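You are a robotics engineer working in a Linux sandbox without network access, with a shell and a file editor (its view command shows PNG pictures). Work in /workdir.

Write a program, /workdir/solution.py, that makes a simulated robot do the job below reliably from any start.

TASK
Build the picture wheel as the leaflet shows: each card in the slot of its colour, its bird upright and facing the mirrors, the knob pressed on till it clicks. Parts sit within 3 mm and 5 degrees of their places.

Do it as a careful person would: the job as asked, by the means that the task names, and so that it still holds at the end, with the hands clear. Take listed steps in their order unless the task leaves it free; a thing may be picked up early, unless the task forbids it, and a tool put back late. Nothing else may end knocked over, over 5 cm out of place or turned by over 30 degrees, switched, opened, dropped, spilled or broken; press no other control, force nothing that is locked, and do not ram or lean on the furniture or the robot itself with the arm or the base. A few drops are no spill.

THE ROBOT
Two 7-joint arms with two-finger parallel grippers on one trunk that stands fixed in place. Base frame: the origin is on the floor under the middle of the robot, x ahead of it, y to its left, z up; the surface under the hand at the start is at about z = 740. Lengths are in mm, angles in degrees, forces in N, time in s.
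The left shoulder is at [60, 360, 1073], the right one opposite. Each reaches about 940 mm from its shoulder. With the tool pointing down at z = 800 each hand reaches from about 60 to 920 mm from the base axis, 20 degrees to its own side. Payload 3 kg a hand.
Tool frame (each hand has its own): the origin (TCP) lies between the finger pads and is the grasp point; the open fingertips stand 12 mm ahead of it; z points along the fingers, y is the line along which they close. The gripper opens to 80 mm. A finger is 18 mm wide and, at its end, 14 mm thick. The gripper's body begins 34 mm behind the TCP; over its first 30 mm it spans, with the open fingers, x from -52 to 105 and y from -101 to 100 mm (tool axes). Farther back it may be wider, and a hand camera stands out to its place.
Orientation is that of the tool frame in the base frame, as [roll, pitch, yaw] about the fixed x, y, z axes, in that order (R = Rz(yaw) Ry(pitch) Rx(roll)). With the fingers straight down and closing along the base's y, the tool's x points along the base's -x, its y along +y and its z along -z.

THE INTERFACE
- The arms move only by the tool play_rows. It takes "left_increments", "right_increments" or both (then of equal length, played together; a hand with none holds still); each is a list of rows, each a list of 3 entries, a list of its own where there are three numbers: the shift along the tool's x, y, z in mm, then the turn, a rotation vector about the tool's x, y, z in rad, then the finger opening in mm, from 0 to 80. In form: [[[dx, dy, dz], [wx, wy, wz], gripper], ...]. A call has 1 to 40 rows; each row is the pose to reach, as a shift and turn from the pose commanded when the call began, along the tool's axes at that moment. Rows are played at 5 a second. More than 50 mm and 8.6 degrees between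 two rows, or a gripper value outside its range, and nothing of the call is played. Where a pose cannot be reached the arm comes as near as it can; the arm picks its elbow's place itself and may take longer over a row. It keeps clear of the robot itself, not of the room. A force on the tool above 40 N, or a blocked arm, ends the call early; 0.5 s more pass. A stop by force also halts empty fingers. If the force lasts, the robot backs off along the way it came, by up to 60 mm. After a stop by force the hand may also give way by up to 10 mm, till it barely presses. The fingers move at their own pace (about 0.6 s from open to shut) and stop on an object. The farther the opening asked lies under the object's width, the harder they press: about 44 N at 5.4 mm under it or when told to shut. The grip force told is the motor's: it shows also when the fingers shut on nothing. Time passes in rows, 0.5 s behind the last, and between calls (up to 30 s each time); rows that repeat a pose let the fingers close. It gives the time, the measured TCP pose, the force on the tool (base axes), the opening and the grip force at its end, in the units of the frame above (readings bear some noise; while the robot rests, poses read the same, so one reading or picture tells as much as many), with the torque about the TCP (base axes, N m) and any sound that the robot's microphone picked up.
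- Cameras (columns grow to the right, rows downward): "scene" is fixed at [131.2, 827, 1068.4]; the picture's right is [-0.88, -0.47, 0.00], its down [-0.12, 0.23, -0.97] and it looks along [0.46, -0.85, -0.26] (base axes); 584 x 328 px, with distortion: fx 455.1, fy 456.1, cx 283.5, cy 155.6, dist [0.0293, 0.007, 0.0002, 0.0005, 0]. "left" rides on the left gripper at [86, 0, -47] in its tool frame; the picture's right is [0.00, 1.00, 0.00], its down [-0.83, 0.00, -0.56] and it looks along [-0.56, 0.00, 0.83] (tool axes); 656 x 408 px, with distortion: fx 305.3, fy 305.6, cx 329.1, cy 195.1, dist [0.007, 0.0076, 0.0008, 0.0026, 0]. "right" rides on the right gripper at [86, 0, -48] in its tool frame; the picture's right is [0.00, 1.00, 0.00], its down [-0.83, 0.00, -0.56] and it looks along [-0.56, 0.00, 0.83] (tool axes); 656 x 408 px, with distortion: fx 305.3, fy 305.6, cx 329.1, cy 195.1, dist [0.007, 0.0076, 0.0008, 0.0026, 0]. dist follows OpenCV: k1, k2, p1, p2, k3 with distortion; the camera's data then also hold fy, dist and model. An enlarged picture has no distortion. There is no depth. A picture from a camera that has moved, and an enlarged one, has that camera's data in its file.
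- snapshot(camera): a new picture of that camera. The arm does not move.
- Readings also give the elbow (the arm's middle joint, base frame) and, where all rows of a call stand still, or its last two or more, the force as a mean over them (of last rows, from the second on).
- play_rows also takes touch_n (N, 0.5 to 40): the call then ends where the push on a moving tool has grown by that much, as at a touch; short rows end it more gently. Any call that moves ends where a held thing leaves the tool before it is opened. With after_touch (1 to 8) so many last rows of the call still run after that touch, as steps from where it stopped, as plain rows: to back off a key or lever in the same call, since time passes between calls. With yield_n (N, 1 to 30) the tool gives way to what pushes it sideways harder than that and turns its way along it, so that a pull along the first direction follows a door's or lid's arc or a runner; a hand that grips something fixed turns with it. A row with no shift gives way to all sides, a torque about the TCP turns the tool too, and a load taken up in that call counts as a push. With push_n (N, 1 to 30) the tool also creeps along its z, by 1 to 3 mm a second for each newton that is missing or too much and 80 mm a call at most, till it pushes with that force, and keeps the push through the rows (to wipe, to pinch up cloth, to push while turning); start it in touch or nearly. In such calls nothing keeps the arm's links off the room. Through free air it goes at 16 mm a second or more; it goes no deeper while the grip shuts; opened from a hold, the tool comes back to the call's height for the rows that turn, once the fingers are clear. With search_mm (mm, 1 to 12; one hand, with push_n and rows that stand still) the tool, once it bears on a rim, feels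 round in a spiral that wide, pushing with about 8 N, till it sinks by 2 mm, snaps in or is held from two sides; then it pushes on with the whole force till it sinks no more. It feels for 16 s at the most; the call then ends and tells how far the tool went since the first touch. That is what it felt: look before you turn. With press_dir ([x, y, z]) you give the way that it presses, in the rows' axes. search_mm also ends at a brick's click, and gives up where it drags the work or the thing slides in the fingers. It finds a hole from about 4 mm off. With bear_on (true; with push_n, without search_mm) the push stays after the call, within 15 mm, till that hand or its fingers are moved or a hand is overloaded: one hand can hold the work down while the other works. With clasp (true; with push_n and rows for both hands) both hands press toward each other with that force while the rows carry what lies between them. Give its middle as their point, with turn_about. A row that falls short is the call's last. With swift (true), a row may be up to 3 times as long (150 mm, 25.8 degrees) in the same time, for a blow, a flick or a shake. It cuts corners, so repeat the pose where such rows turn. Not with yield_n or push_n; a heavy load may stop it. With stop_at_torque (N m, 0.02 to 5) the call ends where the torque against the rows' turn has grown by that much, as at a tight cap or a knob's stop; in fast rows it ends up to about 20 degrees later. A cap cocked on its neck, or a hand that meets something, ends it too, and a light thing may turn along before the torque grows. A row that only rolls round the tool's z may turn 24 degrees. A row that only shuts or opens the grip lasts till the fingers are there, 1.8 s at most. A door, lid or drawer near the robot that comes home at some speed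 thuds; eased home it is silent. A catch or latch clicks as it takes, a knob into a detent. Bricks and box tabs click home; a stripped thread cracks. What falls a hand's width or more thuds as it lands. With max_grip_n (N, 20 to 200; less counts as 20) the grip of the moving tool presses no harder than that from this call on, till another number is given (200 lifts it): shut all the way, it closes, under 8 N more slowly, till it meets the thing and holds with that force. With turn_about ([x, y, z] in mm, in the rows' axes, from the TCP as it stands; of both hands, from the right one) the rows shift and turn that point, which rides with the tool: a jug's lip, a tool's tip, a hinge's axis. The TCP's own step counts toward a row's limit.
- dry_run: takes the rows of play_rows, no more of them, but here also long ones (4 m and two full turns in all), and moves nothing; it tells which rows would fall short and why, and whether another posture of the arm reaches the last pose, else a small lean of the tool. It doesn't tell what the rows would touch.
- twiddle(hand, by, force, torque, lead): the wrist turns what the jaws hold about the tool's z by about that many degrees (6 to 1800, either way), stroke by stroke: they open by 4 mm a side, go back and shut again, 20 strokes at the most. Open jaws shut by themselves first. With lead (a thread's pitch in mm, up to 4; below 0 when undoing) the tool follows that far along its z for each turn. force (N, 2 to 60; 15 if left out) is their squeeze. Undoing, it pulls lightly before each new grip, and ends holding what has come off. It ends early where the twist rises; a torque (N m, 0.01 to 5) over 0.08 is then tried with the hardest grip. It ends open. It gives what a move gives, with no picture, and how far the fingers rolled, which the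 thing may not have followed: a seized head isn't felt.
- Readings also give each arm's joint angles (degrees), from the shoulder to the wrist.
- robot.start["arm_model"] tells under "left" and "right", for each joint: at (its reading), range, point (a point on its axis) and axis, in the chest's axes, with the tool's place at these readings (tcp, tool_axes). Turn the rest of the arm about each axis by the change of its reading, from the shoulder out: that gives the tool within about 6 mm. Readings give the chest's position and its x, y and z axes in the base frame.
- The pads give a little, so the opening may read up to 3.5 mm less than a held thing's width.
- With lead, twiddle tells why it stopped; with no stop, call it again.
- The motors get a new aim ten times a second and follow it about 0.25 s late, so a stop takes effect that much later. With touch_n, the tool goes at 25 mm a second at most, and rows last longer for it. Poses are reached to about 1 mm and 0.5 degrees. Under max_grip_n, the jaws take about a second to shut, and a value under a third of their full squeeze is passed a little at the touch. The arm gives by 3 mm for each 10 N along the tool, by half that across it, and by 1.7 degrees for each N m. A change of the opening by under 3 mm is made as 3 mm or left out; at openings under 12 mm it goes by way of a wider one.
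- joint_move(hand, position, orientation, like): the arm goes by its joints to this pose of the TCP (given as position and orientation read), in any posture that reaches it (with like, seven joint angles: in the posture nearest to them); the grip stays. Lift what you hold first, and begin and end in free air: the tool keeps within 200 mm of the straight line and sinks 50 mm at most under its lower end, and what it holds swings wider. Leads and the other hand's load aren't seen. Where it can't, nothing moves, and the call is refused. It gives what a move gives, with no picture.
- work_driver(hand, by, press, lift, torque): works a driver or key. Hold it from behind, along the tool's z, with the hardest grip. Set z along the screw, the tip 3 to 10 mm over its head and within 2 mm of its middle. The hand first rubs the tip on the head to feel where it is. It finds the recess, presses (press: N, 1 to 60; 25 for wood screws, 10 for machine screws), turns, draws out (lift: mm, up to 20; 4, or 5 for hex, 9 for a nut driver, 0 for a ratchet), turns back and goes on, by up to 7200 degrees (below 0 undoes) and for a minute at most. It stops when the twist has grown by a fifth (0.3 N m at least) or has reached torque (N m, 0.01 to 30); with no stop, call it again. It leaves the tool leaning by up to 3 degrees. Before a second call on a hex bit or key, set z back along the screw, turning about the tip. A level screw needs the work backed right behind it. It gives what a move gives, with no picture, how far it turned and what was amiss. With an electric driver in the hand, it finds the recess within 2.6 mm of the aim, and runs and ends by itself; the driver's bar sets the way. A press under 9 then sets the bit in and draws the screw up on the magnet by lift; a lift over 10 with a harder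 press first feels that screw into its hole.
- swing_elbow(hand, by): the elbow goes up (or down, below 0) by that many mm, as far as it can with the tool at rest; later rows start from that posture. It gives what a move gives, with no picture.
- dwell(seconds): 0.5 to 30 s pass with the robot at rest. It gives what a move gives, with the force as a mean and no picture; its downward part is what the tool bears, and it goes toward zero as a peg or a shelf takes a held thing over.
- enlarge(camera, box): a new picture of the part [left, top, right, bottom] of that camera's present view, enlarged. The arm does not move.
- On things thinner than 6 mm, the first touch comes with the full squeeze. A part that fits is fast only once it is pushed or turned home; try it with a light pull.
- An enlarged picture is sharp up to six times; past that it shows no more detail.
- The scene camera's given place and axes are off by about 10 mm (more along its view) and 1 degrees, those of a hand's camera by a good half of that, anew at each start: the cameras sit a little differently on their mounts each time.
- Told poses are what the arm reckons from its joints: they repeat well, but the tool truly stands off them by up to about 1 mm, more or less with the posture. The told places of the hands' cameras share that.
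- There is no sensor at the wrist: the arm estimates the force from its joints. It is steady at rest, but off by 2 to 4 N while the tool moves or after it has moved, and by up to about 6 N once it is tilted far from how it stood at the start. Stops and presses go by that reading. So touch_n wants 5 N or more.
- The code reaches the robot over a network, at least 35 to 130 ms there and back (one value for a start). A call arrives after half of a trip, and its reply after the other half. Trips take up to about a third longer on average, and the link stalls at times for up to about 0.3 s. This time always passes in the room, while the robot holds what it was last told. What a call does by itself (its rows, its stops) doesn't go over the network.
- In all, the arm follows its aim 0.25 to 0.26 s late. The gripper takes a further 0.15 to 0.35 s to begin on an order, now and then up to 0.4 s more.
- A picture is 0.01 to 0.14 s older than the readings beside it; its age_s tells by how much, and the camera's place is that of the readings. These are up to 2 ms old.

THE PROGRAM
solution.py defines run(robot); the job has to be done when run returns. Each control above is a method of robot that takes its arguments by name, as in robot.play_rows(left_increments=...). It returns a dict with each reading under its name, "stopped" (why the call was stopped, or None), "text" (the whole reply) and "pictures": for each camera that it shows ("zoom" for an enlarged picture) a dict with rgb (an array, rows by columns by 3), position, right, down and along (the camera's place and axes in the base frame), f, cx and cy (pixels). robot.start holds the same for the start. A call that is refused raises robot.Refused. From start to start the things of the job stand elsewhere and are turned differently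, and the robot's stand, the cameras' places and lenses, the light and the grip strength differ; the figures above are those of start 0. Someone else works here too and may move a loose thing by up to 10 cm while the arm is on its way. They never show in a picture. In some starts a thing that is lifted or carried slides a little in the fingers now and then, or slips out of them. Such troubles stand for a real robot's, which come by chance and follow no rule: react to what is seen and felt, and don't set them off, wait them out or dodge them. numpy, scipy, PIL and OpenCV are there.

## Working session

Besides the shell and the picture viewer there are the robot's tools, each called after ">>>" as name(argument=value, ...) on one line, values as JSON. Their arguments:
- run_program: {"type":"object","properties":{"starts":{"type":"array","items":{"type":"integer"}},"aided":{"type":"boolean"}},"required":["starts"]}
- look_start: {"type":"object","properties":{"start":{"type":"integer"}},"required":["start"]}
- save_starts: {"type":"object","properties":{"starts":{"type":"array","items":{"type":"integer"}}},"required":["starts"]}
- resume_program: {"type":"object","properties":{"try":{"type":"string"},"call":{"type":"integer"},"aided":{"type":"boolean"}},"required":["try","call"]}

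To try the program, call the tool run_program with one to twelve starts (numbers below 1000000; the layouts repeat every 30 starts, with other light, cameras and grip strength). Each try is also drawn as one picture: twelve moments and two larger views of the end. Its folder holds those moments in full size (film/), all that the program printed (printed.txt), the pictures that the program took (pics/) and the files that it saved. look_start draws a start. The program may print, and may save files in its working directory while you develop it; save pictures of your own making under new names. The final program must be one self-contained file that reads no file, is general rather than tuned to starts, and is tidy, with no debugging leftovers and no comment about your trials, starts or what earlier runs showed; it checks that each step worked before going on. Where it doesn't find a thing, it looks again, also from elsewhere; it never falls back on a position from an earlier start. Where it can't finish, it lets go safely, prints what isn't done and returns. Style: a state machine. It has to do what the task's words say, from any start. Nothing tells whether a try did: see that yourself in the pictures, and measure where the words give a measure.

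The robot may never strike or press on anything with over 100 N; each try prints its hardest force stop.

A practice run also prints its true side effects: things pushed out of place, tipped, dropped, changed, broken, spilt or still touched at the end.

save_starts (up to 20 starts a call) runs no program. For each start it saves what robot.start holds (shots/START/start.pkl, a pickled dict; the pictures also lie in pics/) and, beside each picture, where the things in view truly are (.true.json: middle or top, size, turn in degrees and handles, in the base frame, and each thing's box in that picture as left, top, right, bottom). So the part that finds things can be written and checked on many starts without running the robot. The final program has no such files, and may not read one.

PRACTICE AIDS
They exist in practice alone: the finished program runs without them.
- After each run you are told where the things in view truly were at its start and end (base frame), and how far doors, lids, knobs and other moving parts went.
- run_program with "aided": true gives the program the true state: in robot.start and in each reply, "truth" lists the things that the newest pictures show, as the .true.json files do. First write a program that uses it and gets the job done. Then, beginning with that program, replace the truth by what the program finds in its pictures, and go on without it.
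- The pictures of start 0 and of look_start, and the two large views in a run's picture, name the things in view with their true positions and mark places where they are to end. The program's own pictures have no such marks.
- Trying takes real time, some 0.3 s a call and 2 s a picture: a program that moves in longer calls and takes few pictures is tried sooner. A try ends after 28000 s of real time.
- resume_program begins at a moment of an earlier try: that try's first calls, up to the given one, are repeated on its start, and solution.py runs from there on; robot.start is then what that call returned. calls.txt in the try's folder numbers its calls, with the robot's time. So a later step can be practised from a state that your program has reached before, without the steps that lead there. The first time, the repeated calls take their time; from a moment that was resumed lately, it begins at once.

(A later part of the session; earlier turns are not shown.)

```bash
cd /workdir && ls && wc -l src/*.py solution.py
```

```text
dev
pics
runs
shots
solution.py
src
start0
tmp
    86 src/a_head.py
    73 src/b_models.py
    75 src/c_parts.py
   245 src/d_fit.py
   154 src/e_find.py
   160 src/f_hand.py
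   112 src/g_scene.py
   555 src/h_job.py
  1565 solution.py
  3025 total
```

```bash
cd /workdir && cat src/h_job.py
```

```text
# ---------------------------------------------------------------- the job

ORDER = ("bearing", "platter", "drum") + COLOURS + ("knob",)
# For each part: the grasp point's height in its frame, its width there, the opening and the force.
GRASPS = {"bearing": (8.5, 28, 42, 30), "platter": (25, 30, 46, 50), "drum": (46, 67, 80, 40), "knob": (7.0, 24, 38, 60),
          **dict.fromkeys(COLOURS, (50, 3, 16, 30))}
LOOKOUTS = ((640, 240), (520, 0), (450, 400), (760, 420), (760, 60), (400, 180))
KNOB_PITCHES = (-15, 0, 12, 25, 38)
HEADROOM, WRIST, APPROACH = 133.0, 135.0, 35.0
FIRST_SLOT = 67.5
MOST_TRIES = 8


class Job:
    """The state machine. Each state is a method that returns the next one, or None at the end."""

    def __init__(self, robot):
        readings = [robot.start]
        self.left, self.right = Hand(robot, "left", readings), Hand(robot, "right", readings)
        self.scene = Scene()
        self.name, self.hand, self.other = "foot", self.right, self.left
        self.tries = dict.fromkeys(("foot",) + ORDER, 0)
        self.calibrated = self.hole_seen = self.wheel_lost = self.on_wheel = False
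        self.reviewed = set()
        self.views = []

    def run(self, state=None):
        state = state or self.survey
        while state is not None:
            try:
                state = state()
            except Trouble as trouble:
                print(f"{self.name}: {trouble}")
                self.tries[self.name] += 1
                state = self.recover if self.tries[self.name] < MOST_TRIES else self.give_up
                if self.tries[self.name] > MOST_TRIES + 1:
                    state = self.report

    # ------------------------------------------------------------ getting about

    def partner(self, hand):
        return self.left if hand is self.right else self.right

    def room(self, hand, poses, partner=True):
        """How far the hand, at these poses, stays from the leaflet and the other hand."""
        tall = [self.partner(hand).body()] * partner + [self.scene.leaflet] * (self.scene.leaflet is not None)
        points = np.vstack([cloud(body.shapes, body.pose) for body in tall] + [np.zeros((1, 3))])
        shapes = hand.shapes()
        return min(clearance(shapes, at, points) for at in poses)

    def raised(self, hand, at):
        return shifted(at, Z * max(0.0, self.scene.table + HEADROOM - lowest(hand.shapes(), at)))

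    def travel(self, hand, target):
        """Up, over all that stands on the table, and down again; the other hand makes way."""
        if gap(hand.tool, target) < 12 and twist(hand.tool, target) < 8:
            return hand.reach(target)
        start, end, partner = self.raised(hand, hand.tool), self.raised(hand, target), self.partner(hand)
        if hand.side * (end[1, 3] - partner.tool[1, 3]) < 120 or self.room(hand, [end]) < min(25, self.room(hand, [end], False)):
            self.park(partner)
        path = [start, end]
        for detour in (0, 60, 120, 200):
            via = self.raised(hand, shifted(hand.between(start, end, [0.5])[0], detour * np.array([-1, 0.3 * hand.side, 0.3])))
            path = [start, via, end]
            on_way = hand.between(start, via, (0.35, 0.7, 1)) + hand.between(via, end, (0.3, 0.65))
            if self.room(hand, on_way) > min(20, self.room(hand, [start, end]) - 2):
                break
        return hand.reach(*path, target)

    def park(self, hand):
        self.travel(hand, pose((400, 480 * hand.side, self.scene.table + 330), tool_axes(0)))

    def vantages(self, hand, point, yaws, distance=240, pitch=-3, thing=None):
        """Poses that look at a point from these yaws (mirrored for the left hand), past what hides the thing."""
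        poses = [self.raised(hand, hand.vantage(point, distance, -hand.side * yaw, pitch)) for yaw in yaws]
        poses = [at for at in poses if self.room(hand, [at]) > 30] or [at for at in poses if self.room(hand, [at], False) > 15]
        if not poses:
            raise Trouble("there is no room to look")
        bodies = self.scene.bodies(but=thing) if thing else []
        return [at for at in poses if unhidden((at @ hand.eye)[:3, 3], point[None], bodies)[0]] or poses

    def look_from(self, hand, at, point, radius):
        self.travel(hand, at)
        return hand.look(point, radius, [self.partner(hand).body()])

    def watch(self, point, radius, yaw=90):
        """A side view of the wheel by the free hand."""
        post = self.other.vantage(carry(self.scene.at["foot"], Z * TIP_HEIGHT), 330, -yaw * self.other.side, 40)
        if gap(self.other.tool, post) > 20:
            self.travel(self.other, post)
        return self.other.look(point, radius, [self.hand.body()])

    # ------------------------------------------------------------ finding things

    def measure(self, hand, name, rough):
        """Looks at a thing from two sides and notes its pose; tells whether it is there."""
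        point = middle_of(name, rough)
        yaws = (-5, 55, 120, -45, 180) if name in COLOURS else (0, 75, 130, -45, 180)
        extent = EXTENT["platter" if name == "foot" and "platter" in self.scene.built else name]
        poses = self.vantages(hand, point, yaws, 240 + 40 * (extent > 60), thing=name)
        self.views = [self.look_from(hand, at, point, extent + 14) for at in poses[:2]]
        bodies = self.scene.lies(name, rough[:3, 3])
        bodies.append(Body(bodies[0].shapes, rough, bodies[0].slack))
        body = self.scene.recognise(self.views, name, bodies, 12)
        if body.quality > GOOD:
            self.scene.at[name] = body.pose
        return body.quality > GOOD

    def overlook(self, hand, point):
        return self.look_from(hand, self.vantages(hand, point, (0, 40, 90), 440, -12)[0], None, None)

    def find(self, hand, name):
        """Measures a thing where it was seen last, or else looks all over the table for it."""
        last = self.scene.at.get(name)
        if last is not None and self.measure(hand, name, last):
            return
        points = [np.array([x, y * hand.side, self.scene.table]) for x, y in LOOKOUTS]
        for point in ([] if last is None else [last[:3, 3] * (1, 1, 0) + Z * self.scene.table]) + points:
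            for body in self.scene.sightings(self.overlook(hand, point), name)[:2]:
                if self.measure(hand, name, body.pose):
                    return
        raise Trouble(f"the {name} is nowhere to be seen")

    def note_cards(self, view):
        """Notes the cards that a wide view shows, so that the hand keeps clear of them."""
        for colour in COLOURS:
            if colour not in self.scene.built:
                seen = self.scene.sightings(view, colour)
                if seen and seen[0].quality > GOOD:
                    self.scene.at[colour] = seen[0].pose

    # ------------------------------------------------------------ states: getting to know the table

    def survey(self):
        scene = self.scene
        overviews = {}
        for hand in (self.left, self.right):
            hand.mount.reset()
            overviews[hand] = self.overlook(hand, np.array([640, 240 * hand.side, scene.table]))
        scene.leaflet = find_leaflet(overviews.values(), scene.table)
        scene.at.pop("foot", None)
        seen = [body for view in overviews.values() for body in scene.sightings(view, "foot")]
        if seen:
            scene.at["foot"] = max(seen, key=lambda body: body.quality).pose
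        self.calibrate(self.right)
        reference = scene.at["foot"]
        self.calibrate(self.left)
        if gap(reference, scene.at["foot"]) > 5:
            raise Trouble("the two hands do not see the foot in the same place")
        self.left.mount.offset = reference[:3, 3] - scene.at["foot"][:3, 3]
        scene.at["foot"], scene.table = reference, reference[2, 3]
        scene.leaflet = find_leaflet(overviews.values(), scene.table)
        for hand, name in ((self.left, "platter"), (self.left, "bearing"), (self.right, "drum"), (self.right, "knob")):
            for body in scene.sightings(overviews[hand], name)[:1]:
                scene.at[name] = body.pose
        self.note_cards(overviews[self.right])
        self.calibrated = True
        return self.next_step

    def calibrate(self, hand):
        """Finds how the camera sits on the hand, from views of the foot from all round."""
        self.park(self.partner(hand))
        if "foot" not in self.scene.at:
            self.find(hand, "foot")
        point = middle_of("foot", self.scene.at["foot"])
        views = []
        for yaw, pitch, distance in ((-45, 0, 270), (0, -15, 270), (50, 20, 280), (90, 40, 330), (135, -5, 260), (190, -20, 270)):
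            at = self.raised(hand, hand.vantage(point, distance, -hand.side * yaw, pitch))
            if self.room(hand, [at]) > 25:
                views.append(self.look_from(hand, at, point, EXTENT["foot"] + 15))
        foot = Body(MODELS["foot"], self.scene.at["foot"], (15, 15, 6, 0.1, 0.1, 0))
        for reach in (30, 4, 1.5):
            fit(views, [foot], reach, self.scene.bodies(but="foot"), loose=0.3, calibrate=hand.mount)
        if foot.quality < 0.75 or len(views) < 4:
            raise Trouble(f"the {hand.name} camera could not be calibrated")
        self.scene.at["foot"] = foot.pose

    def next_step(self):
        scene = self.scene
        undone = [name for name in ORDER if name not in scene.built]
        stage = undone[0] if undone else "end"
        if stage in ("knob", "end") and stage not in self.reviewed:
            self.reviewed.add(stage)
            return self.review
        if not undone:
            return self.finish
        self.name = stage
        self.hand, self.other = (self.left, self.right) if stage in ("bearing", "platter") else (self.right, self.left)
        if self.other.side * (self.other.tool[1, 3] - scene.at["foot"][1, 3]) < 200:
            self.park(self.other)
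        if self.on_wheel:
            return self.check
        if stage in COLOURS and abs(wrap(bearing_of(-scene.seat(stage)[:3, 0]))) > 100:
            return self.turn_wheel
        return self.locate

    # ------------------------------------------------------------ states: taking a part

    def locate(self):
        scene, name = self.scene, self.name
        if name == "drum":
            cards = [scene.at[colour][:3, 3] for colour in COLOURS if colour in scene.at]
            if 0 < len(cards) < len(COLOURS):
                point = np.median(cards, axis=0)
                self.note_cards(self.look_from(self.hand, self.vantages(self.hand, point, (0, 30), 340)[0], point, 150))
        self.find(self.hand, name)
        if name == "knob":
            self.seek_hole()
        return self.grasp

    def note_hole(self, view, centre):
        """Turns the knob's pose to where a view shows its hole, if it does."""
        way, plainness = find_hole(view, centre)
        if plainness > 0.4:
            self.scene.at["knob"], self.hole_seen = pose(centre, align(-Z, way)), True
        return plainness > 0.4

    def seek_hole(self):
        centre = self.scene.at["knob"][:3, 3]
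        if any(self.note_hole(view, centre) for view in self.views) or self.hole_seen:
            return
        for at in self.vantages(self.hand, centre, (190, 110, 30, -50), 260, 18, "knob"):
            view = self.look_from(self.hand, at, centre, EXTENT["knob"])
            ball = fit([view], [Body(MODELS["knob"], pose(centre), (1, 1, 1, 0, 0, 0))], 3)
            if self.note_hole(view, ball.place):
                return

    def grasps(self):
        """Poses of the tool on the part, each with how poorly it serves the step that follows."""
        name, hand, at = self.name, self.hand, self.scene.at[self.name]
        height = GRASPS[name][0]
        if name == "knob":
            for yaw in range(-50, 215, 10):
                for pitch in KNOB_PITCHES:
                    axes = tool_axes(yaw, pitch)
                    if self.hole_seen:
                        cost = min(angle(tool_axes(0, down) @ axes.T @ at[:3, 2], Z) for down in KNOB_PITCHES) / 6
                        cost += angle(-axes[:, 2], at[:3, 2]) / 5 if angle(at[:3, 2], Z) < 40 else 0
                    else:
                        cost = abs(pitch) / 5 + abs(wrap(yaw - 90 * self.tries[name], 180)) / 20
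                    yield pose(at[:3, 3], axes) @ pose(-Z * height), cost
            return
        for yaw in (-90, 90) if name in COLOURS else range(0, 360, 5 if name == "bearing" else 45):
            grasp = pose(Z * height, tool_axes(yaw))
            seat = self.scene.seat(name) if name != "platter" else pose(axes=turn(Z, FIRST_SLOT))
            awkward = name in COLOURS + ("platter",) and abs(hand.roll(seat @ grasp)) > 120
            yield at @ grasp, 30.0 * awkward

    def best_grasp(self):
        name, hand, scene = self.name, self.hand, self.scene
        _, width, opening, _ = GRASPS[name]
        shapes, points = fingers(opening) + PALM, scene.obstacles(but=name)
        nadir = None
        if name in ("bearing", "knob"):
            centre = scene.at[name][:3, 3]
            nadir = self.look_from(hand, self.vantages(hand, centre, (75, 120, 10), 240, -30)[0], centre, 45)
        best, least = None, np.inf
        for tool, cost in self.grasps():
            cost += abs(hand.roll(tool)) / 100 + 2 * max(0, abs(hand.roll(tool)) - WRIST)
            cost += 10 * max(0, scene.table + 1.0 - lowest(shapes[:4], tool))
            cost += 2 * max(0, scene.table + 19 - lowest(PALM, tool))
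            if cost < least and nadir is not None:
                cost += 150 * clutter(nadir, tool, width / 2 + 3, opening / 2 + 16, (scene.table + BOARD, scene.table + 16))
            if cost < least:
                cost += 3 * max(0, 8 - min(clearance(shapes, tool @ pose(-Z * up), points) for up in (0, APPROACH)))
            if cost < least:
                best, least = tool, cost
        return best

    def grasp(self):
        name, hand, scene = self.name, self.hand, self.scene
        _, width, opening, force = GRASPS[name]
        if name == "bearing" and scene.at[name][2, 2] < 0:
            scene.at[name] = scene.at[name] @ pose(axes=turn(X, 180))
        hold = inverse(self.best_grasp()) @ scene.at[name]
        hand.opening = float(opening)
        self.travel(hand, scene.at[name] @ inverse(hold) @ pose(-Z * APPROACH))
        view = hand.look(middle_of(name, scene.at[name]), EXTENT[name] + 6)
        slack = (2, 0.2, 0.2, 0.2, 0.5, 0.5) if name in COLOURS else (2, 2, 0.5) + (0.5 * (name != "knob"),) * 3
        part = fit([view], [Body(scene.shapes(name), scene.at[name], slack)], 4, scene.bodies(but=name))
        if part.quality < 0.8 * GOOD or gap(part.pose, scene.at[name]) > 3:
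            raise Trouble(f"the {name} is not where it was")
        tool = part.pose @ inverse(hold)
        hand.settle(tool @ pose(-Z * (APPROACH - 10)), within=0.7)
        if hand.lower(tool) > 2.5:
            raise Trouble(f"the fingers met something on their way to the {name}")
        hand.grip(0, force)
        if not max(1.0, width - 5) < hand.width < width + 2.5:
            raise Trouble(f"the fingers did not close on the {name}")
        hand.part, hand.hold, hand.hold_width = name, hold, hand.width
        del scene.at[name]
        hand.move(shifted(hand.tool, Z * 25), step=8)
        return self.inspect_knob if name == "knob" else self.aim

    # ------------------------------------------------------------ states: a part in the hand

    def refit_load(self, views, wheel=None):
        """Measures how the part lies in the fingers, and the wheel with it; tells how far either moved."""
        name, hand, scene = self.name, self.hand, self.scene
        slack = (0.7, 4, 4, 8, 0.7, 0.7) if name in COLOURS else (4, 4, 4, 0, 0, 0) if name == "knob" else (3, 3, 4, 3, 3, 1.5)
        part = Body(MODELS[name], hand.load, slack)
        among = scene.bodies(but="foot") if wheel is not None else scene.bodies()
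        for reach in (6, 1.5):
            fit(views, [part] + [wheel] * (wheel is not None), reach, among, loose=[0.1] + [1.0] * (len(views) - 1), rounds=5)
        if part.quality < GOOD:
            raise Trouble(f"the {name} does not lie in the fingers as it should")
        moved = gap(part.pose, hand.load)
        hand.hold = inverse(hand.tool) @ part.pose
        if wheel is not None:
            self.wheel_lost = wheel.quality < GOOD
            if self.wheel_lost:
                raise Trouble("the wheel is not where it was")
            moved = max(moved, gap(wheel.pose, scene.at["foot"]))
            scene.at["foot"] = wheel.pose
        return moved

    def tilt_to_mount(self):
        """How far the tool has to lean to bring the knob's hole straight down."""
        return angle(self.hand.hold[:3, 2], -Z)

    def inspect_knob(self):
        hand = self.hand
        if self.hole_seen and self.tilt_to_mount() > 45:
            return self.set_down
        self.hole_seen = False
        show = carry(self.scene.at["foot"], Z * 215) - Y * 40
        for pitch in (65, 0):
            self.travel(hand, pose(show, tool_axes(90, pitch)))
            views = [hand.look(hand.load[:3, 3], EXTENT["knob"] + 4), self.watch(hand.load[:3, 3], EXTENT["knob"] + 4)]
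            self.refit_load(views)
            if any(self.note_hole(view, hand.load[:3, 3]) for view in views[::-1]):
                hand.hold = inverse(hand.tool) @ self.scene.at.pop("knob")
                return self.aim if self.tilt_to_mount() < 25 else self.set_down
        self.tries["knob"] += 1
        return self.set_down

    def free_spot(self, radius):
        """A place on the bare table with nothing round it."""
        hand, scene = self.hand, self.scene
        point = scene.at["foot"][:3, 3] + Y * hand.side * 230
        view = self.overlook(hand, point)
        bare, _, places = from_above(view, stain("table", view.rgb), scene.table, 3.0)
        space = 3.0 * cv2.distanceTransform((cv2.blur(bare, (3, 3)) > 0.7).astype(np.uint8), cv2.DIST_L2, 5)
        score = np.minimum(space, radius) - 0.03 * np.linalg.norm(places - point, axis=-1)
        score -= np.maximum(0, 200 - hand.side * (places[..., 1] - scene.at["foot"][1, 3])) + np.maximum(0, np.abs(places[..., 0] - 540) - 170)
        return places[np.unravel_index(np.argmax(score), score.shape)]

    def set_down(self):
        """Puts the part on the bare table, the knob with its hole as far down as the hand can turn it."""
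        name, hand, scene = self.name, self.hand, self.scene
        spot = self.free_spot(EXTENT[name] + 50)
        if name == "knob":
            axes = [tool_axes(90, pitch) for pitch in KNOB_PITCHES]
            axes = min(axes, key=lambda each: angle(each @ hand.hold[:3, 2], Z)) if self.hole_seen else axes[1]
        else:
            axes = align(hand.load[:3, 2], Z) @ hand.tool[:3, :3]
        tool = pose(spot - axes @ hand.hold[:3, 3], axes)
        tool = shifted(tool, Z * (scene.table - lowest(hand.shapes(), tool)))
        self.travel(hand, shifted(tool, Z * 15))
        hand.lower(shifted(tool, -Z * 1.0), touch=6, step=2.5)
        scene.at[name] = hand.load
        self.let_go()
        return self.locate

    def let_go(self):
        hand = self.hand
        hand.release(hand.width + 13)
        hand.move(hand.tool @ pose(-Z * APPROACH), step=12)

    # ------------------------------------------------------------ states: putting a part on

    def mounting_pose(self):
        """The tool's pose that has the part at its seat."""
        name, hand, seat = self.name, self.hand, self.scene.seat(self.name)
        if name in COLOURS:
            return seat @ inverse(hand.hold)
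        if name == "platter":
            yaws = [(FIRST_SLOT + 45 * k, 15 * abs(k)) for k in range(-4, 4)]
        else:
            yaws = [(bearing_of(seat[:3, 0]) + yaw, 0) for yaw in range(0, 360, 45 if name == "drum" else 5)]
        tools = [(pose(seat[:3, 3], turn(Z, yaw)) @ inverse(hand.hold), cost) for yaw, cost in yaws]
        return min(tools, key=lambda each: each[1] + 0.05 * abs(wrap(yaw_of(each[0]))) + 9 * max(0, abs(hand.roll(each[0])) - WRIST))[0]

    def entry(self):
        """How far above its seat the part begins to go on."""
        return SLOT_DEPTH if self.name in COLOURS else TIP_HEIGHT + UNDERSIDE.get(self.name, 0) - SEAT[self.name]

    def aim(self):
        """Holds the part over its place, and measures both together with the two cameras."""
        name, hand, scene = self.name, self.hand, self.scene
        for _ in range(3):
            self.travel(hand, self.raised(hand, shifted(self.mounting_pose(), Z * (self.entry() + 8))))
            middle = middle_of(name, hand.load)
            if name in COLOURS:
                point, radius = (middle + scene.seat(name)[:3, 3]) / 2 + Z * 10, 80
            else:
                point, radius = carry(scene.at["foot"], Z * (95 if name == "platter" else 120)), 100 if name == "platter" else 70
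            views = [hand.look(middle if name == "platter" else point, radius if name in COLOURS else EXTENT[name] + 25), self.watch(point, radius)]
            if name == "platter":
                views.append(self.watch(point, radius, 140 if scene.at["foot"][0, 3] < 520 else 45))
            if self.refit_load(views, scene.wheel(1.2)) < 4:
                return self.insert
        raise Trouble(f"the {name} does not keep still over its place")

    def insert(self):
        name, hand, scene = self.name, self.hand, self.scene
        seated = self.mounting_pose()
        hover = shifted(seated, Z * (self.entry() + 3))
        floor = carry(scene.at["foot"], Z * (TIP_HEIGHT - 29))[2]
        goal = shifted(seated, Z * (-0.7 if name in COLOURS else max(0.0, floor - seated[2, 3])))
        self.on_wheel = True
        if gap(hand.tool, hover) > 15 and hand.lower(shifted(hover, Z * 5), step=5) > 3:
            raise Trouble(f"something is in the way of the {name}")
        hand.settle(hover)
        allowed = 7.0 if name == "knob" else 3.5
        if hand.lower(goal, step=2 if name in COLOURS else 3) > allowed and (name not in COLOURS or self.tries[name] > 0):
            hand.feel_in(9)
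        if hand.tool[2, 3] - goal[2, 3] > allowed:
            hand.move(shifted(hover, Z * 8), step=3)
            raise Trouble(f"the {name} did not go in")
        if name == "knob":
            hand.heard = ""
            hand.move(shifted(hand.tool, -Z * 20), step=1.5, touch_n=30)
            hand.move(shifted(hand.tool, Z * 1), step=3)
        self.let_go()
        return self.check

    def check(self):
        name, hand, scene = self.name, self.hand, self.scene
        point = middle_of(name, scene.seat(name))
        yaw = bearing_of(-scene.seat(name)[:3, 0]) if name in COLOURS else 0
        yaws = sorted((yaw + 45, yaw - 45, yaw + 135, yaw - 135), key=lambda each: abs(wrap(each - 70)) > 100) if name in COLOURS else (0, 50, 130)
        radius = EXTENT[name] + (25 if name != "platter" else 8)
        views = [self.look_from(hand, self.vantages(hand, point, yaws, 240, 5)[0], point, radius), self.watch(point, radius)]
        scene.at.pop(name, None)
        part = scene.seated_fit(views, name)
        self.on_wheel = False
        if not scene.is_seated(name, part):
            if part.quality < GOOD:
                raise Trouble(f"the {name} is not on the wheel")
            print(f"{name}: it does not sit right")
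            self.tries[name] += 1
            scene.at[name] = part.pose
            return self.grasp if self.tries[name] < MOST_TRIES else self.give_up
        if name == "platter":
            scene.at["foot"] = pose(scene.at["foot"][:3, 3], turn(Z, bearing_of(part.pose[:3, 0])))
        scene.set_built(scene.built + [name])
        return self.next_step

    # ------------------------------------------------------------ states: the wheel as a whole

    def twist_drum(self, by, back):
        """Takes the drum by its collar, turns it, and turns it back by a little."""
        hand = self.right
        collar = pose(carry(self.scene.at["foot"], Z * (SEAT["drum"] + 66)), tool_axes(80 - by / 2))
        hand.opening = 40.0
        self.travel(hand, shifted(collar, Z * 25))
        hand.settle(shifted(collar, Z * 20), within=0.7)
        if hand.lower(collar) > 2.5:
            raise Trouble("the fingers met something on their way to the drum's collar")
        hand.grip(0, 20)
        start = hand.tool
        hand.move(*[pose(start[:3, 3], turn(Z, each) @ start[:3, :3]) for each in (by / 2, by, by - back)], rest=1)
        self.let_go()

    def turn_wheel(self):
        """Brings the next slot round to where the hand can serve it and the three after it."""
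        scene = self.scene
        self.find(self.right, "foot")
        by = wrap(FIRST_SLOT - bearing_of(-scene.seat(self.name)[:3, 0]) - 10) + 10
        self.twist_drum(by + 4 * np.sign(by), 4 * np.sign(by))
        scene.at["foot"] = scene.at["foot"] @ pose(axes=turn(Z, by))
        self.find(self.right, "foot")
        return self.next_step

    def straighten(self, colour):
        """Sets a card that leans in its slot upright, by a pinch at its top."""
        hand = self.right
        tool = min((self.scene.seat(colour) @ pose(Z * 55, tool_axes(yaw)) for yaw in (90, -90)), key=lambda at: abs(hand.roll(at)))
        hand.opening = 22.0
        self.travel(hand, shifted(tool, Z * 20))
        hand.settle(shifted(tool, Z * 14))
        if hand.lower(tool, step=3) > 2.5:
            raise Trouble(f"the fingers met something on their way to the {colour} card")
        hand.grip(0, 20)
        self.let_go()

    def review(self):
        """Looks over all that is built; what is amiss is put right or done again."""
        scene = self.scene
        point = carry(scene.at["foot"], Z * 75)
        views = [self.look_from(self.right, at, point, 95) for at in self.vantages(self.right, point, (170, 80, -10, 35, 125), 280, 0)[:3]]
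        views.append(self.watch(point, 85))
        self.wheel_lost = fit(views, [scene.wheel(1.5)], 4, scene.bodies(but="foot"), loose=0.6).quality < GOOD
        if self.wheel_lost:
            self.reviewed.clear()
            raise Trouble("the wheel is not where it was")
        mends = []
        for name in [each for each in scene.built if each not in ("bearing", "platter")]:
            part = scene.seated_fit(views, name)
            skew = wrap(bearing_of(part.pose[:3, 0]) - bearing_of(scene.seat(name)[:3, 0]), 45)
            if not scene.is_seated(name, part):
                print(f"{name}: it is no longer in its place")
                scene.set_built([each for each in scene.built if each != name])
                self.on_wheel = True
                self.tries[name] += 1
                self.reviewed.clear()
                return self.next_step if self.tries[name] < MOST_TRIES else self.give_up
            if name in COLOURS and angle(part.pose[:3, 2], Z) > 3:
                mends.append((name, self.straighten, (name,)))
            elif name == "drum" and abs(skew) > 2.2 and "knob" not in scene.built:
                mends.append((name, self.twist_drum, (-skew, 0)))
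        mends = [mend for mend in mends if self.tries[mend[0]] < MOST_TRIES - 2]
        for name, mend, arguments in mends:
            self.tries[name] += 1
            mend(*arguments)
        return self.review if mends else self.next_step

    # ------------------------------------------------------------ states: when it goes wrong, and the end

    def recover(self):
        hand, scene = self.hand, self.scene
        if not self.calibrated:
            return self.survey
        if not hand.part and hand.opening == 0:
            if self.name not in scene.at and self.name not in scene.built:
                scene.at[self.name] = pose(hand.tool[:3, 3] * (1, 1, 0) + Z * (scene.table + BOARD))
                self.on_wheel = np.linalg.norm((hand.tool - scene.at["foot"])[:2, 3]) < 110
            self.let_go()
        if self.wheel_lost:
            self.park(hand)
            self.find(self.other, "foot")
            self.wheel_lost = False
        if hand.part:
            return self.inspect_knob if hand.part == "knob" else self.aim
        return self.next_step

    def give_up(self):
        if self.hand.part:
            self.set_down()
        return self.finish

    def finish(self):
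        for hand in (self.right, self.left):
            self.park(hand)
        return self.report

    def report(self):
        undone = [name for name in ORDER if name not in self.scene.built]
        print("Not done: " + ", ".join(undone) if undone else "The picture wheel is built.")


def run(robot):
    Job(robot).run()
```

```bash
cd /workdir && cat src/a_head.py src/b_models.py src/c_parts.py
```

```text
"""Builds the picture wheel: bearing, platter, mirror drum, eight bird cards and the knob.

Every part is found by its colour and then measured by fitting its outline to enlarged pictures of
the hand cameras, which calibrate themselves on the foot. The left hand threads on bearing and
platter, the right hand the rest, and whichever hand is free watches from the side. A state machine
takes the leaflet's steps in order and checks each in new pictures before it goes on.
Lengths are in mm and angles in degrees; a pose is a 4 x 4 matrix in the base frame.
"""
import cv2
import numpy as np
from scipy.spatial import ConvexHull
from scipy.spatial.transform import Rotation

# ---------------------------------------------------------------- geometry

X, Y, Z = np.eye(3)


def unit(v):
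    return np.asarray(v, float) / max(np.linalg.norm(v), 1e-9)


def turn(axis, degrees):
    return Rotation.from_rotvec(unit(axis) * np.radians(degrees)).as_matrix()


def pose(place=(0, 0, 0), axes=np.eye(3)):
    matrix = np.eye(4)
    matrix[:3, :3], matrix[:3, 3] = axes, place
    return matrix


def inverse(matrix):
    return np.linalg.inv(matrix)


def carry(matrix, points):
    return np.asarray(points, float) @ matrix[:3, :3].T + matrix[:3, 3]


def shifted(matrix, by):
    return pose(matrix[:3, 3] + by, matrix[:3, :3])


def gap(a, b):
    """Distance between the origins of two poses."""
    return float(np.linalg.norm(a[:3, 3] - b[:3, 3]))


def twist(a, b):
    """Angle between the axes of two poses."""
    return float(np.degrees(Rotation.from_matrix(a[:3, :3].T @ b[:3, :3]).magnitude()))


def angle(a, b):
    return float(np.degrees(np.arccos(np.clip(unit(a) @ unit(b), -1, 1))))


def bearing_of(v):
    return float(np.degrees(np.arctan2(v[1], v[0])))


def toward(degrees):
    return turn(Z, degrees) @ X


def wrap(degrees, period=360.0):
    return (degrees + period / 2) % period - period / 2


def align(a, b):
    """The smallest rotation that takes direction a to direction b."""
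    axis = np.cross(a, b)
    if np.linalg.norm(axis) < 1e-9:
        axis = np.cross(a, X if abs(unit(a)[0]) < 0.9 else Y)
    return turn(axis, angle(a, b))


def tool_axes(yaw, pitch=0.0):
    """Fingers down with the camera facing yaw; a positive pitch swings the fingers that way."""
    return turn(Z, yaw) @ turn(Y, -pitch) @ np.diag([-1.0, 1.0, -1.0])


def yaw_of(matrix):
    return bearing_of(matrix[:3, 1]) - 90


# ---------------------------------------------------------------- what the parts look like

COLOURS = ("red", "orange", "yellow", "green", "teal", "blue", "purple", "pink")
HUES = dict(zip(COLOURS, ((1, 11), (23, 10), (47, 11), (115, 28), (181, 22), (223, 20), (276, 20), (330, 18))))


def logs(rgb):
    return np.log(np.asarray(rgb, np.float32) + 8)


def hue_and_strength(rgb):
    rgb = np.asarray(rgb, np.float32)
    red, green, blue = rgb[..., 0], rgb[..., 1], rgb[..., 2]
    hue = cv2.cvtColor(rgb.reshape(-1, 1, 3), cv2.COLOR_RGB2HSV)[:, 0, 0].reshape(red.shape)
    high, low = np.maximum(np.maximum(red, green), blue), np.minimum(np.minimum(red, green), blue)
    return hue, (high - low) / (high + 12)


def cue(name, rgb):
    """A measure that is about 1 higher on the named kind of surface than round it."""
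    if name in HUES:
        hue, strength = hue_and_strength(rgb)
        middle, width = HUES[name]
        weak = {"pink": 0.12, "orange": 0.55, "yellow": 0.55, "red": 0.45}.get(name, 0.3)
        return np.clip((strength - weak) / 0.18, 0, 1) * np.clip(1.6 - np.abs(wrap(hue - middle)) / width, 0, 1)
    if name in ("vivid", "pale"):
        return hue_and_strength(rgb)[1] * (4.0 if name == "vivid" else -6.0)
    log = logs(rgb)
    red, green, blue = log[..., 0], log[..., 1], log[..., 2]
    if name == "dark":
        return -(red + green + blue) * 0.8
    if name == "brass":
        return (green - blue) * 2.5
    return (red - green) * (3.5 if name == "wood" else 2.0)


class Shape:
    """A convex solid, or a one-sided flat patch, and the cue that marks its outline."""

    def __init__(self, points, mark=None, facing=None):
        self.points, self.mark, self.facing, self.cloud = np.asarray(points, float), mark, facing, None
        self.planes = None if facing is not None else np.unique(ConvexHull(self.points).equations.round(5), axis=0)
        self.centre = self.points.mean(axis=0)
        self.radius = np.linalg.norm(self.points - self.centre, axis=1).max()

    def moved(self, to, marked=True):
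        facing = None if self.facing is None else to[:3, :3] @ self.facing
        return Shape(carry(to, self.points), self.mark if marked else None, facing)


def ring(radius, z, sides=48):
    steps = (np.arange(sides) + 0.5) * 2 * np.pi / sides
    return np.column_stack([radius * np.cos(steps), radius * np.sin(steps), np.full(sides, z)])


def lathe(*profile, sides=48):
    return np.vstack([ring(radius, z, sides) for radius, z in profile])


def octagon(*profile):
    return lathe(*[(half / np.cos(np.pi / 8), z) for half, z in profile], sides=8)


def box(xs, ys, zs):
    return np.array([(x, y, z) for x in xs for y in ys for z in zs], float)


def sphere(radius, count=300):
    z = 1 - (2 * np.arange(count) + 1) / count
    around = np.arange(count) * np.pi * (3 - np.sqrt(5))
    return radius * np.column_stack([np.sqrt(1 - z * z) * np.cos(around), np.sqrt(1 - z * z) * np.sin(around), z])


# Each part's z is its axis. Bearing and knob have their origin in the middle, the others at the foot.
# A card's x points out of its picture, the knob's hole opens toward -z, and the red slot lies at +x.
TIP_HEIGHT, SLOT_RADIUS, DISC, SLOT_DEPTH, CARD_HEIGHT = 119.0, 70.0, 6.0, 9.0, 52.0
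SEAT = {"bearing": 35.0, "platter": 40.0, "drum": 46.0, "knob": 120.0}
UNDERSIDE = {"bearing": 5.0, "knob": 11.0}
BOARD = 8.0

TIP = Shape(lathe((3, 109), (3, 118), (2, TIP_HEIGHT), sides=24), "any")
SPINDLE = [Shape(lathe((4, 30), (4, 109), sides=24), "any"), TIP]
SLOTS = [pose(axes=turn(Z, -45 * k)) @ pose((SLOT_RADIUS, 0, DISC), turn(Z, 180)) for k in range(8)]
SLOT_BLOCK = box((-6.8, 6.8), (-23.5, 23.5), (0, SLOT_DEPTH))
HOLDER = Shape(box((-5.5, 5.5), (-23.5, 23.5), (0, SLOT_DEPTH)))
MODELS = {
    "foot": [Shape(lathe((59.8, 0), (60, 1), (60, 8), (55, 11.8)), "wood"), Shape(lathe((17, 12), (17, 30)))] + SPINDLE,
    "bearing": [Shape(lathe((13.4, -5), (14, -4.4), (14, 4.4), (13.4, 5)), "brass"),
                Shape(ring(5.4, 5, 32), "any", Z), Shape(ring(5.4, -5, 32), "any", -Z)],
    "platter": [Shape(lathe((85, 0), (85, 5), (84, DISC)), "dark"), Shape(octagon((15, DISC), (15, 28)))]
               + [Shape(carry(slot, SLOT_BLOCK), "vivid") for slot in SLOTS],
    "drum": [Shape(octagon((33.3, 2.5), (33.3, 46.5))), Shape(octagon((34.0, 47), (33.3, 50.5)), "dark"),
             Shape(lathe((12.9, 50.5), (12.9, 61.3), (12.2, 62)), "brass"), Shape(octagon((33.3, 0.2), (33.3, 2.3)), "any")],
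    "knob": [Shape(sphere(12.03), "ball")],
}
for _colour in COLOURS:
    MODELS[_colour] = [Shape(box((-1.5, 1.5), (-19.9, 19.9), (0.05, CARD_HEIGHT - 0.05)), _colour),
                       Shape(box((1.6,), (-17.15, 17.15), (12.9, 49.05)), "pale", X)]
MIDDLE = {"foot": 59.0, "bearing": 0.0, "platter": 10.0, "drum": 45.0, "knob": 0.0, **dict.fromkeys(COLOURS, 28.0)}
EXTENT = {"foot": 75.0, "bearing": 24.0, "platter": 92.0, "drum": 52.0, "knob": 21.0, **dict.fromkeys(COLOURS, 38.0)}

PALM = [Shape(box((-23, 23), (-102, 102), (-34, -100))), Shape(box((-53, -28), (-22, 22), (-44, -90))),
        Shape(box((66, 106), (-17, 17), (-29, -68))), Shape(box((20, 75), (-10, 10), (-46, -85))),
        Shape(lathe((52, -95), (60, -260), sides=8))]


def fingers(opening):
    inner = opening / 2
    pad = box((-9.5, 9.5), (inner - 0.3, inner + 14), (-9, 12))
    shank = np.vstack([box((-10.5, 10.5), (inner + 6, inner + 16), (-9,)), box((-12, 12), (inner + 6, inner + 32), (-34,))])
    return [Shape(points * (1, side, 1)) for side in (1, -1) for points in (pad, shank)]


def middle_of(name, at):
    return carry(at, Z * MIDDLE[name])


def lowest(shapes, at):
    return min(carry(at, shape.points)[:, 2].min() for shape in shapes)


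def cloud(shapes, at):
    """Points a few millimetres apart on the edges and faces of solid shapes."""
    parts = []
    for shape in shapes:
        if shape.planes is not None:
            if shape.cloud is None:
                corners = shape.points[ConvexHull(shape.points).simplices]
                steps = int(np.clip(np.ptp(shape.points, axis=0).max() / 4, 2, 60))
                mixes = np.array([(i, j, steps - i - j) for i in range(steps + 1) for j in range(steps + 1 - i)]) / steps
                points = np.vstack([shape.points, (mixes @ corners).reshape(-1, 3)])
                cell = max(3.0, np.ptp(shape.points, axis=0).max() / 35)
                shape.cloud = points[np.unique(np.round(points / cell), axis=0, return_index=True)[1]]
            parts.append(shape.cloud)
    return carry(at, np.vstack(parts))


def clearance(shapes, at, points):
    """Roughly how far these solids, at a pose, stay from a cloud of points."""
    local = carry(inverse(at), points)
    least = 50.0
    for shape in shapes:
        near = local[np.all((local > shape.points.min(axis=0) - 50) & (local < shape.points.max(axis=0) + 50), axis=1)]
        if len(near) and shape.planes is not None:
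            least = min(least, (near @ shape.planes[:, :3].T + shape.planes[:, 3]).max(axis=1).min())
    return least
```

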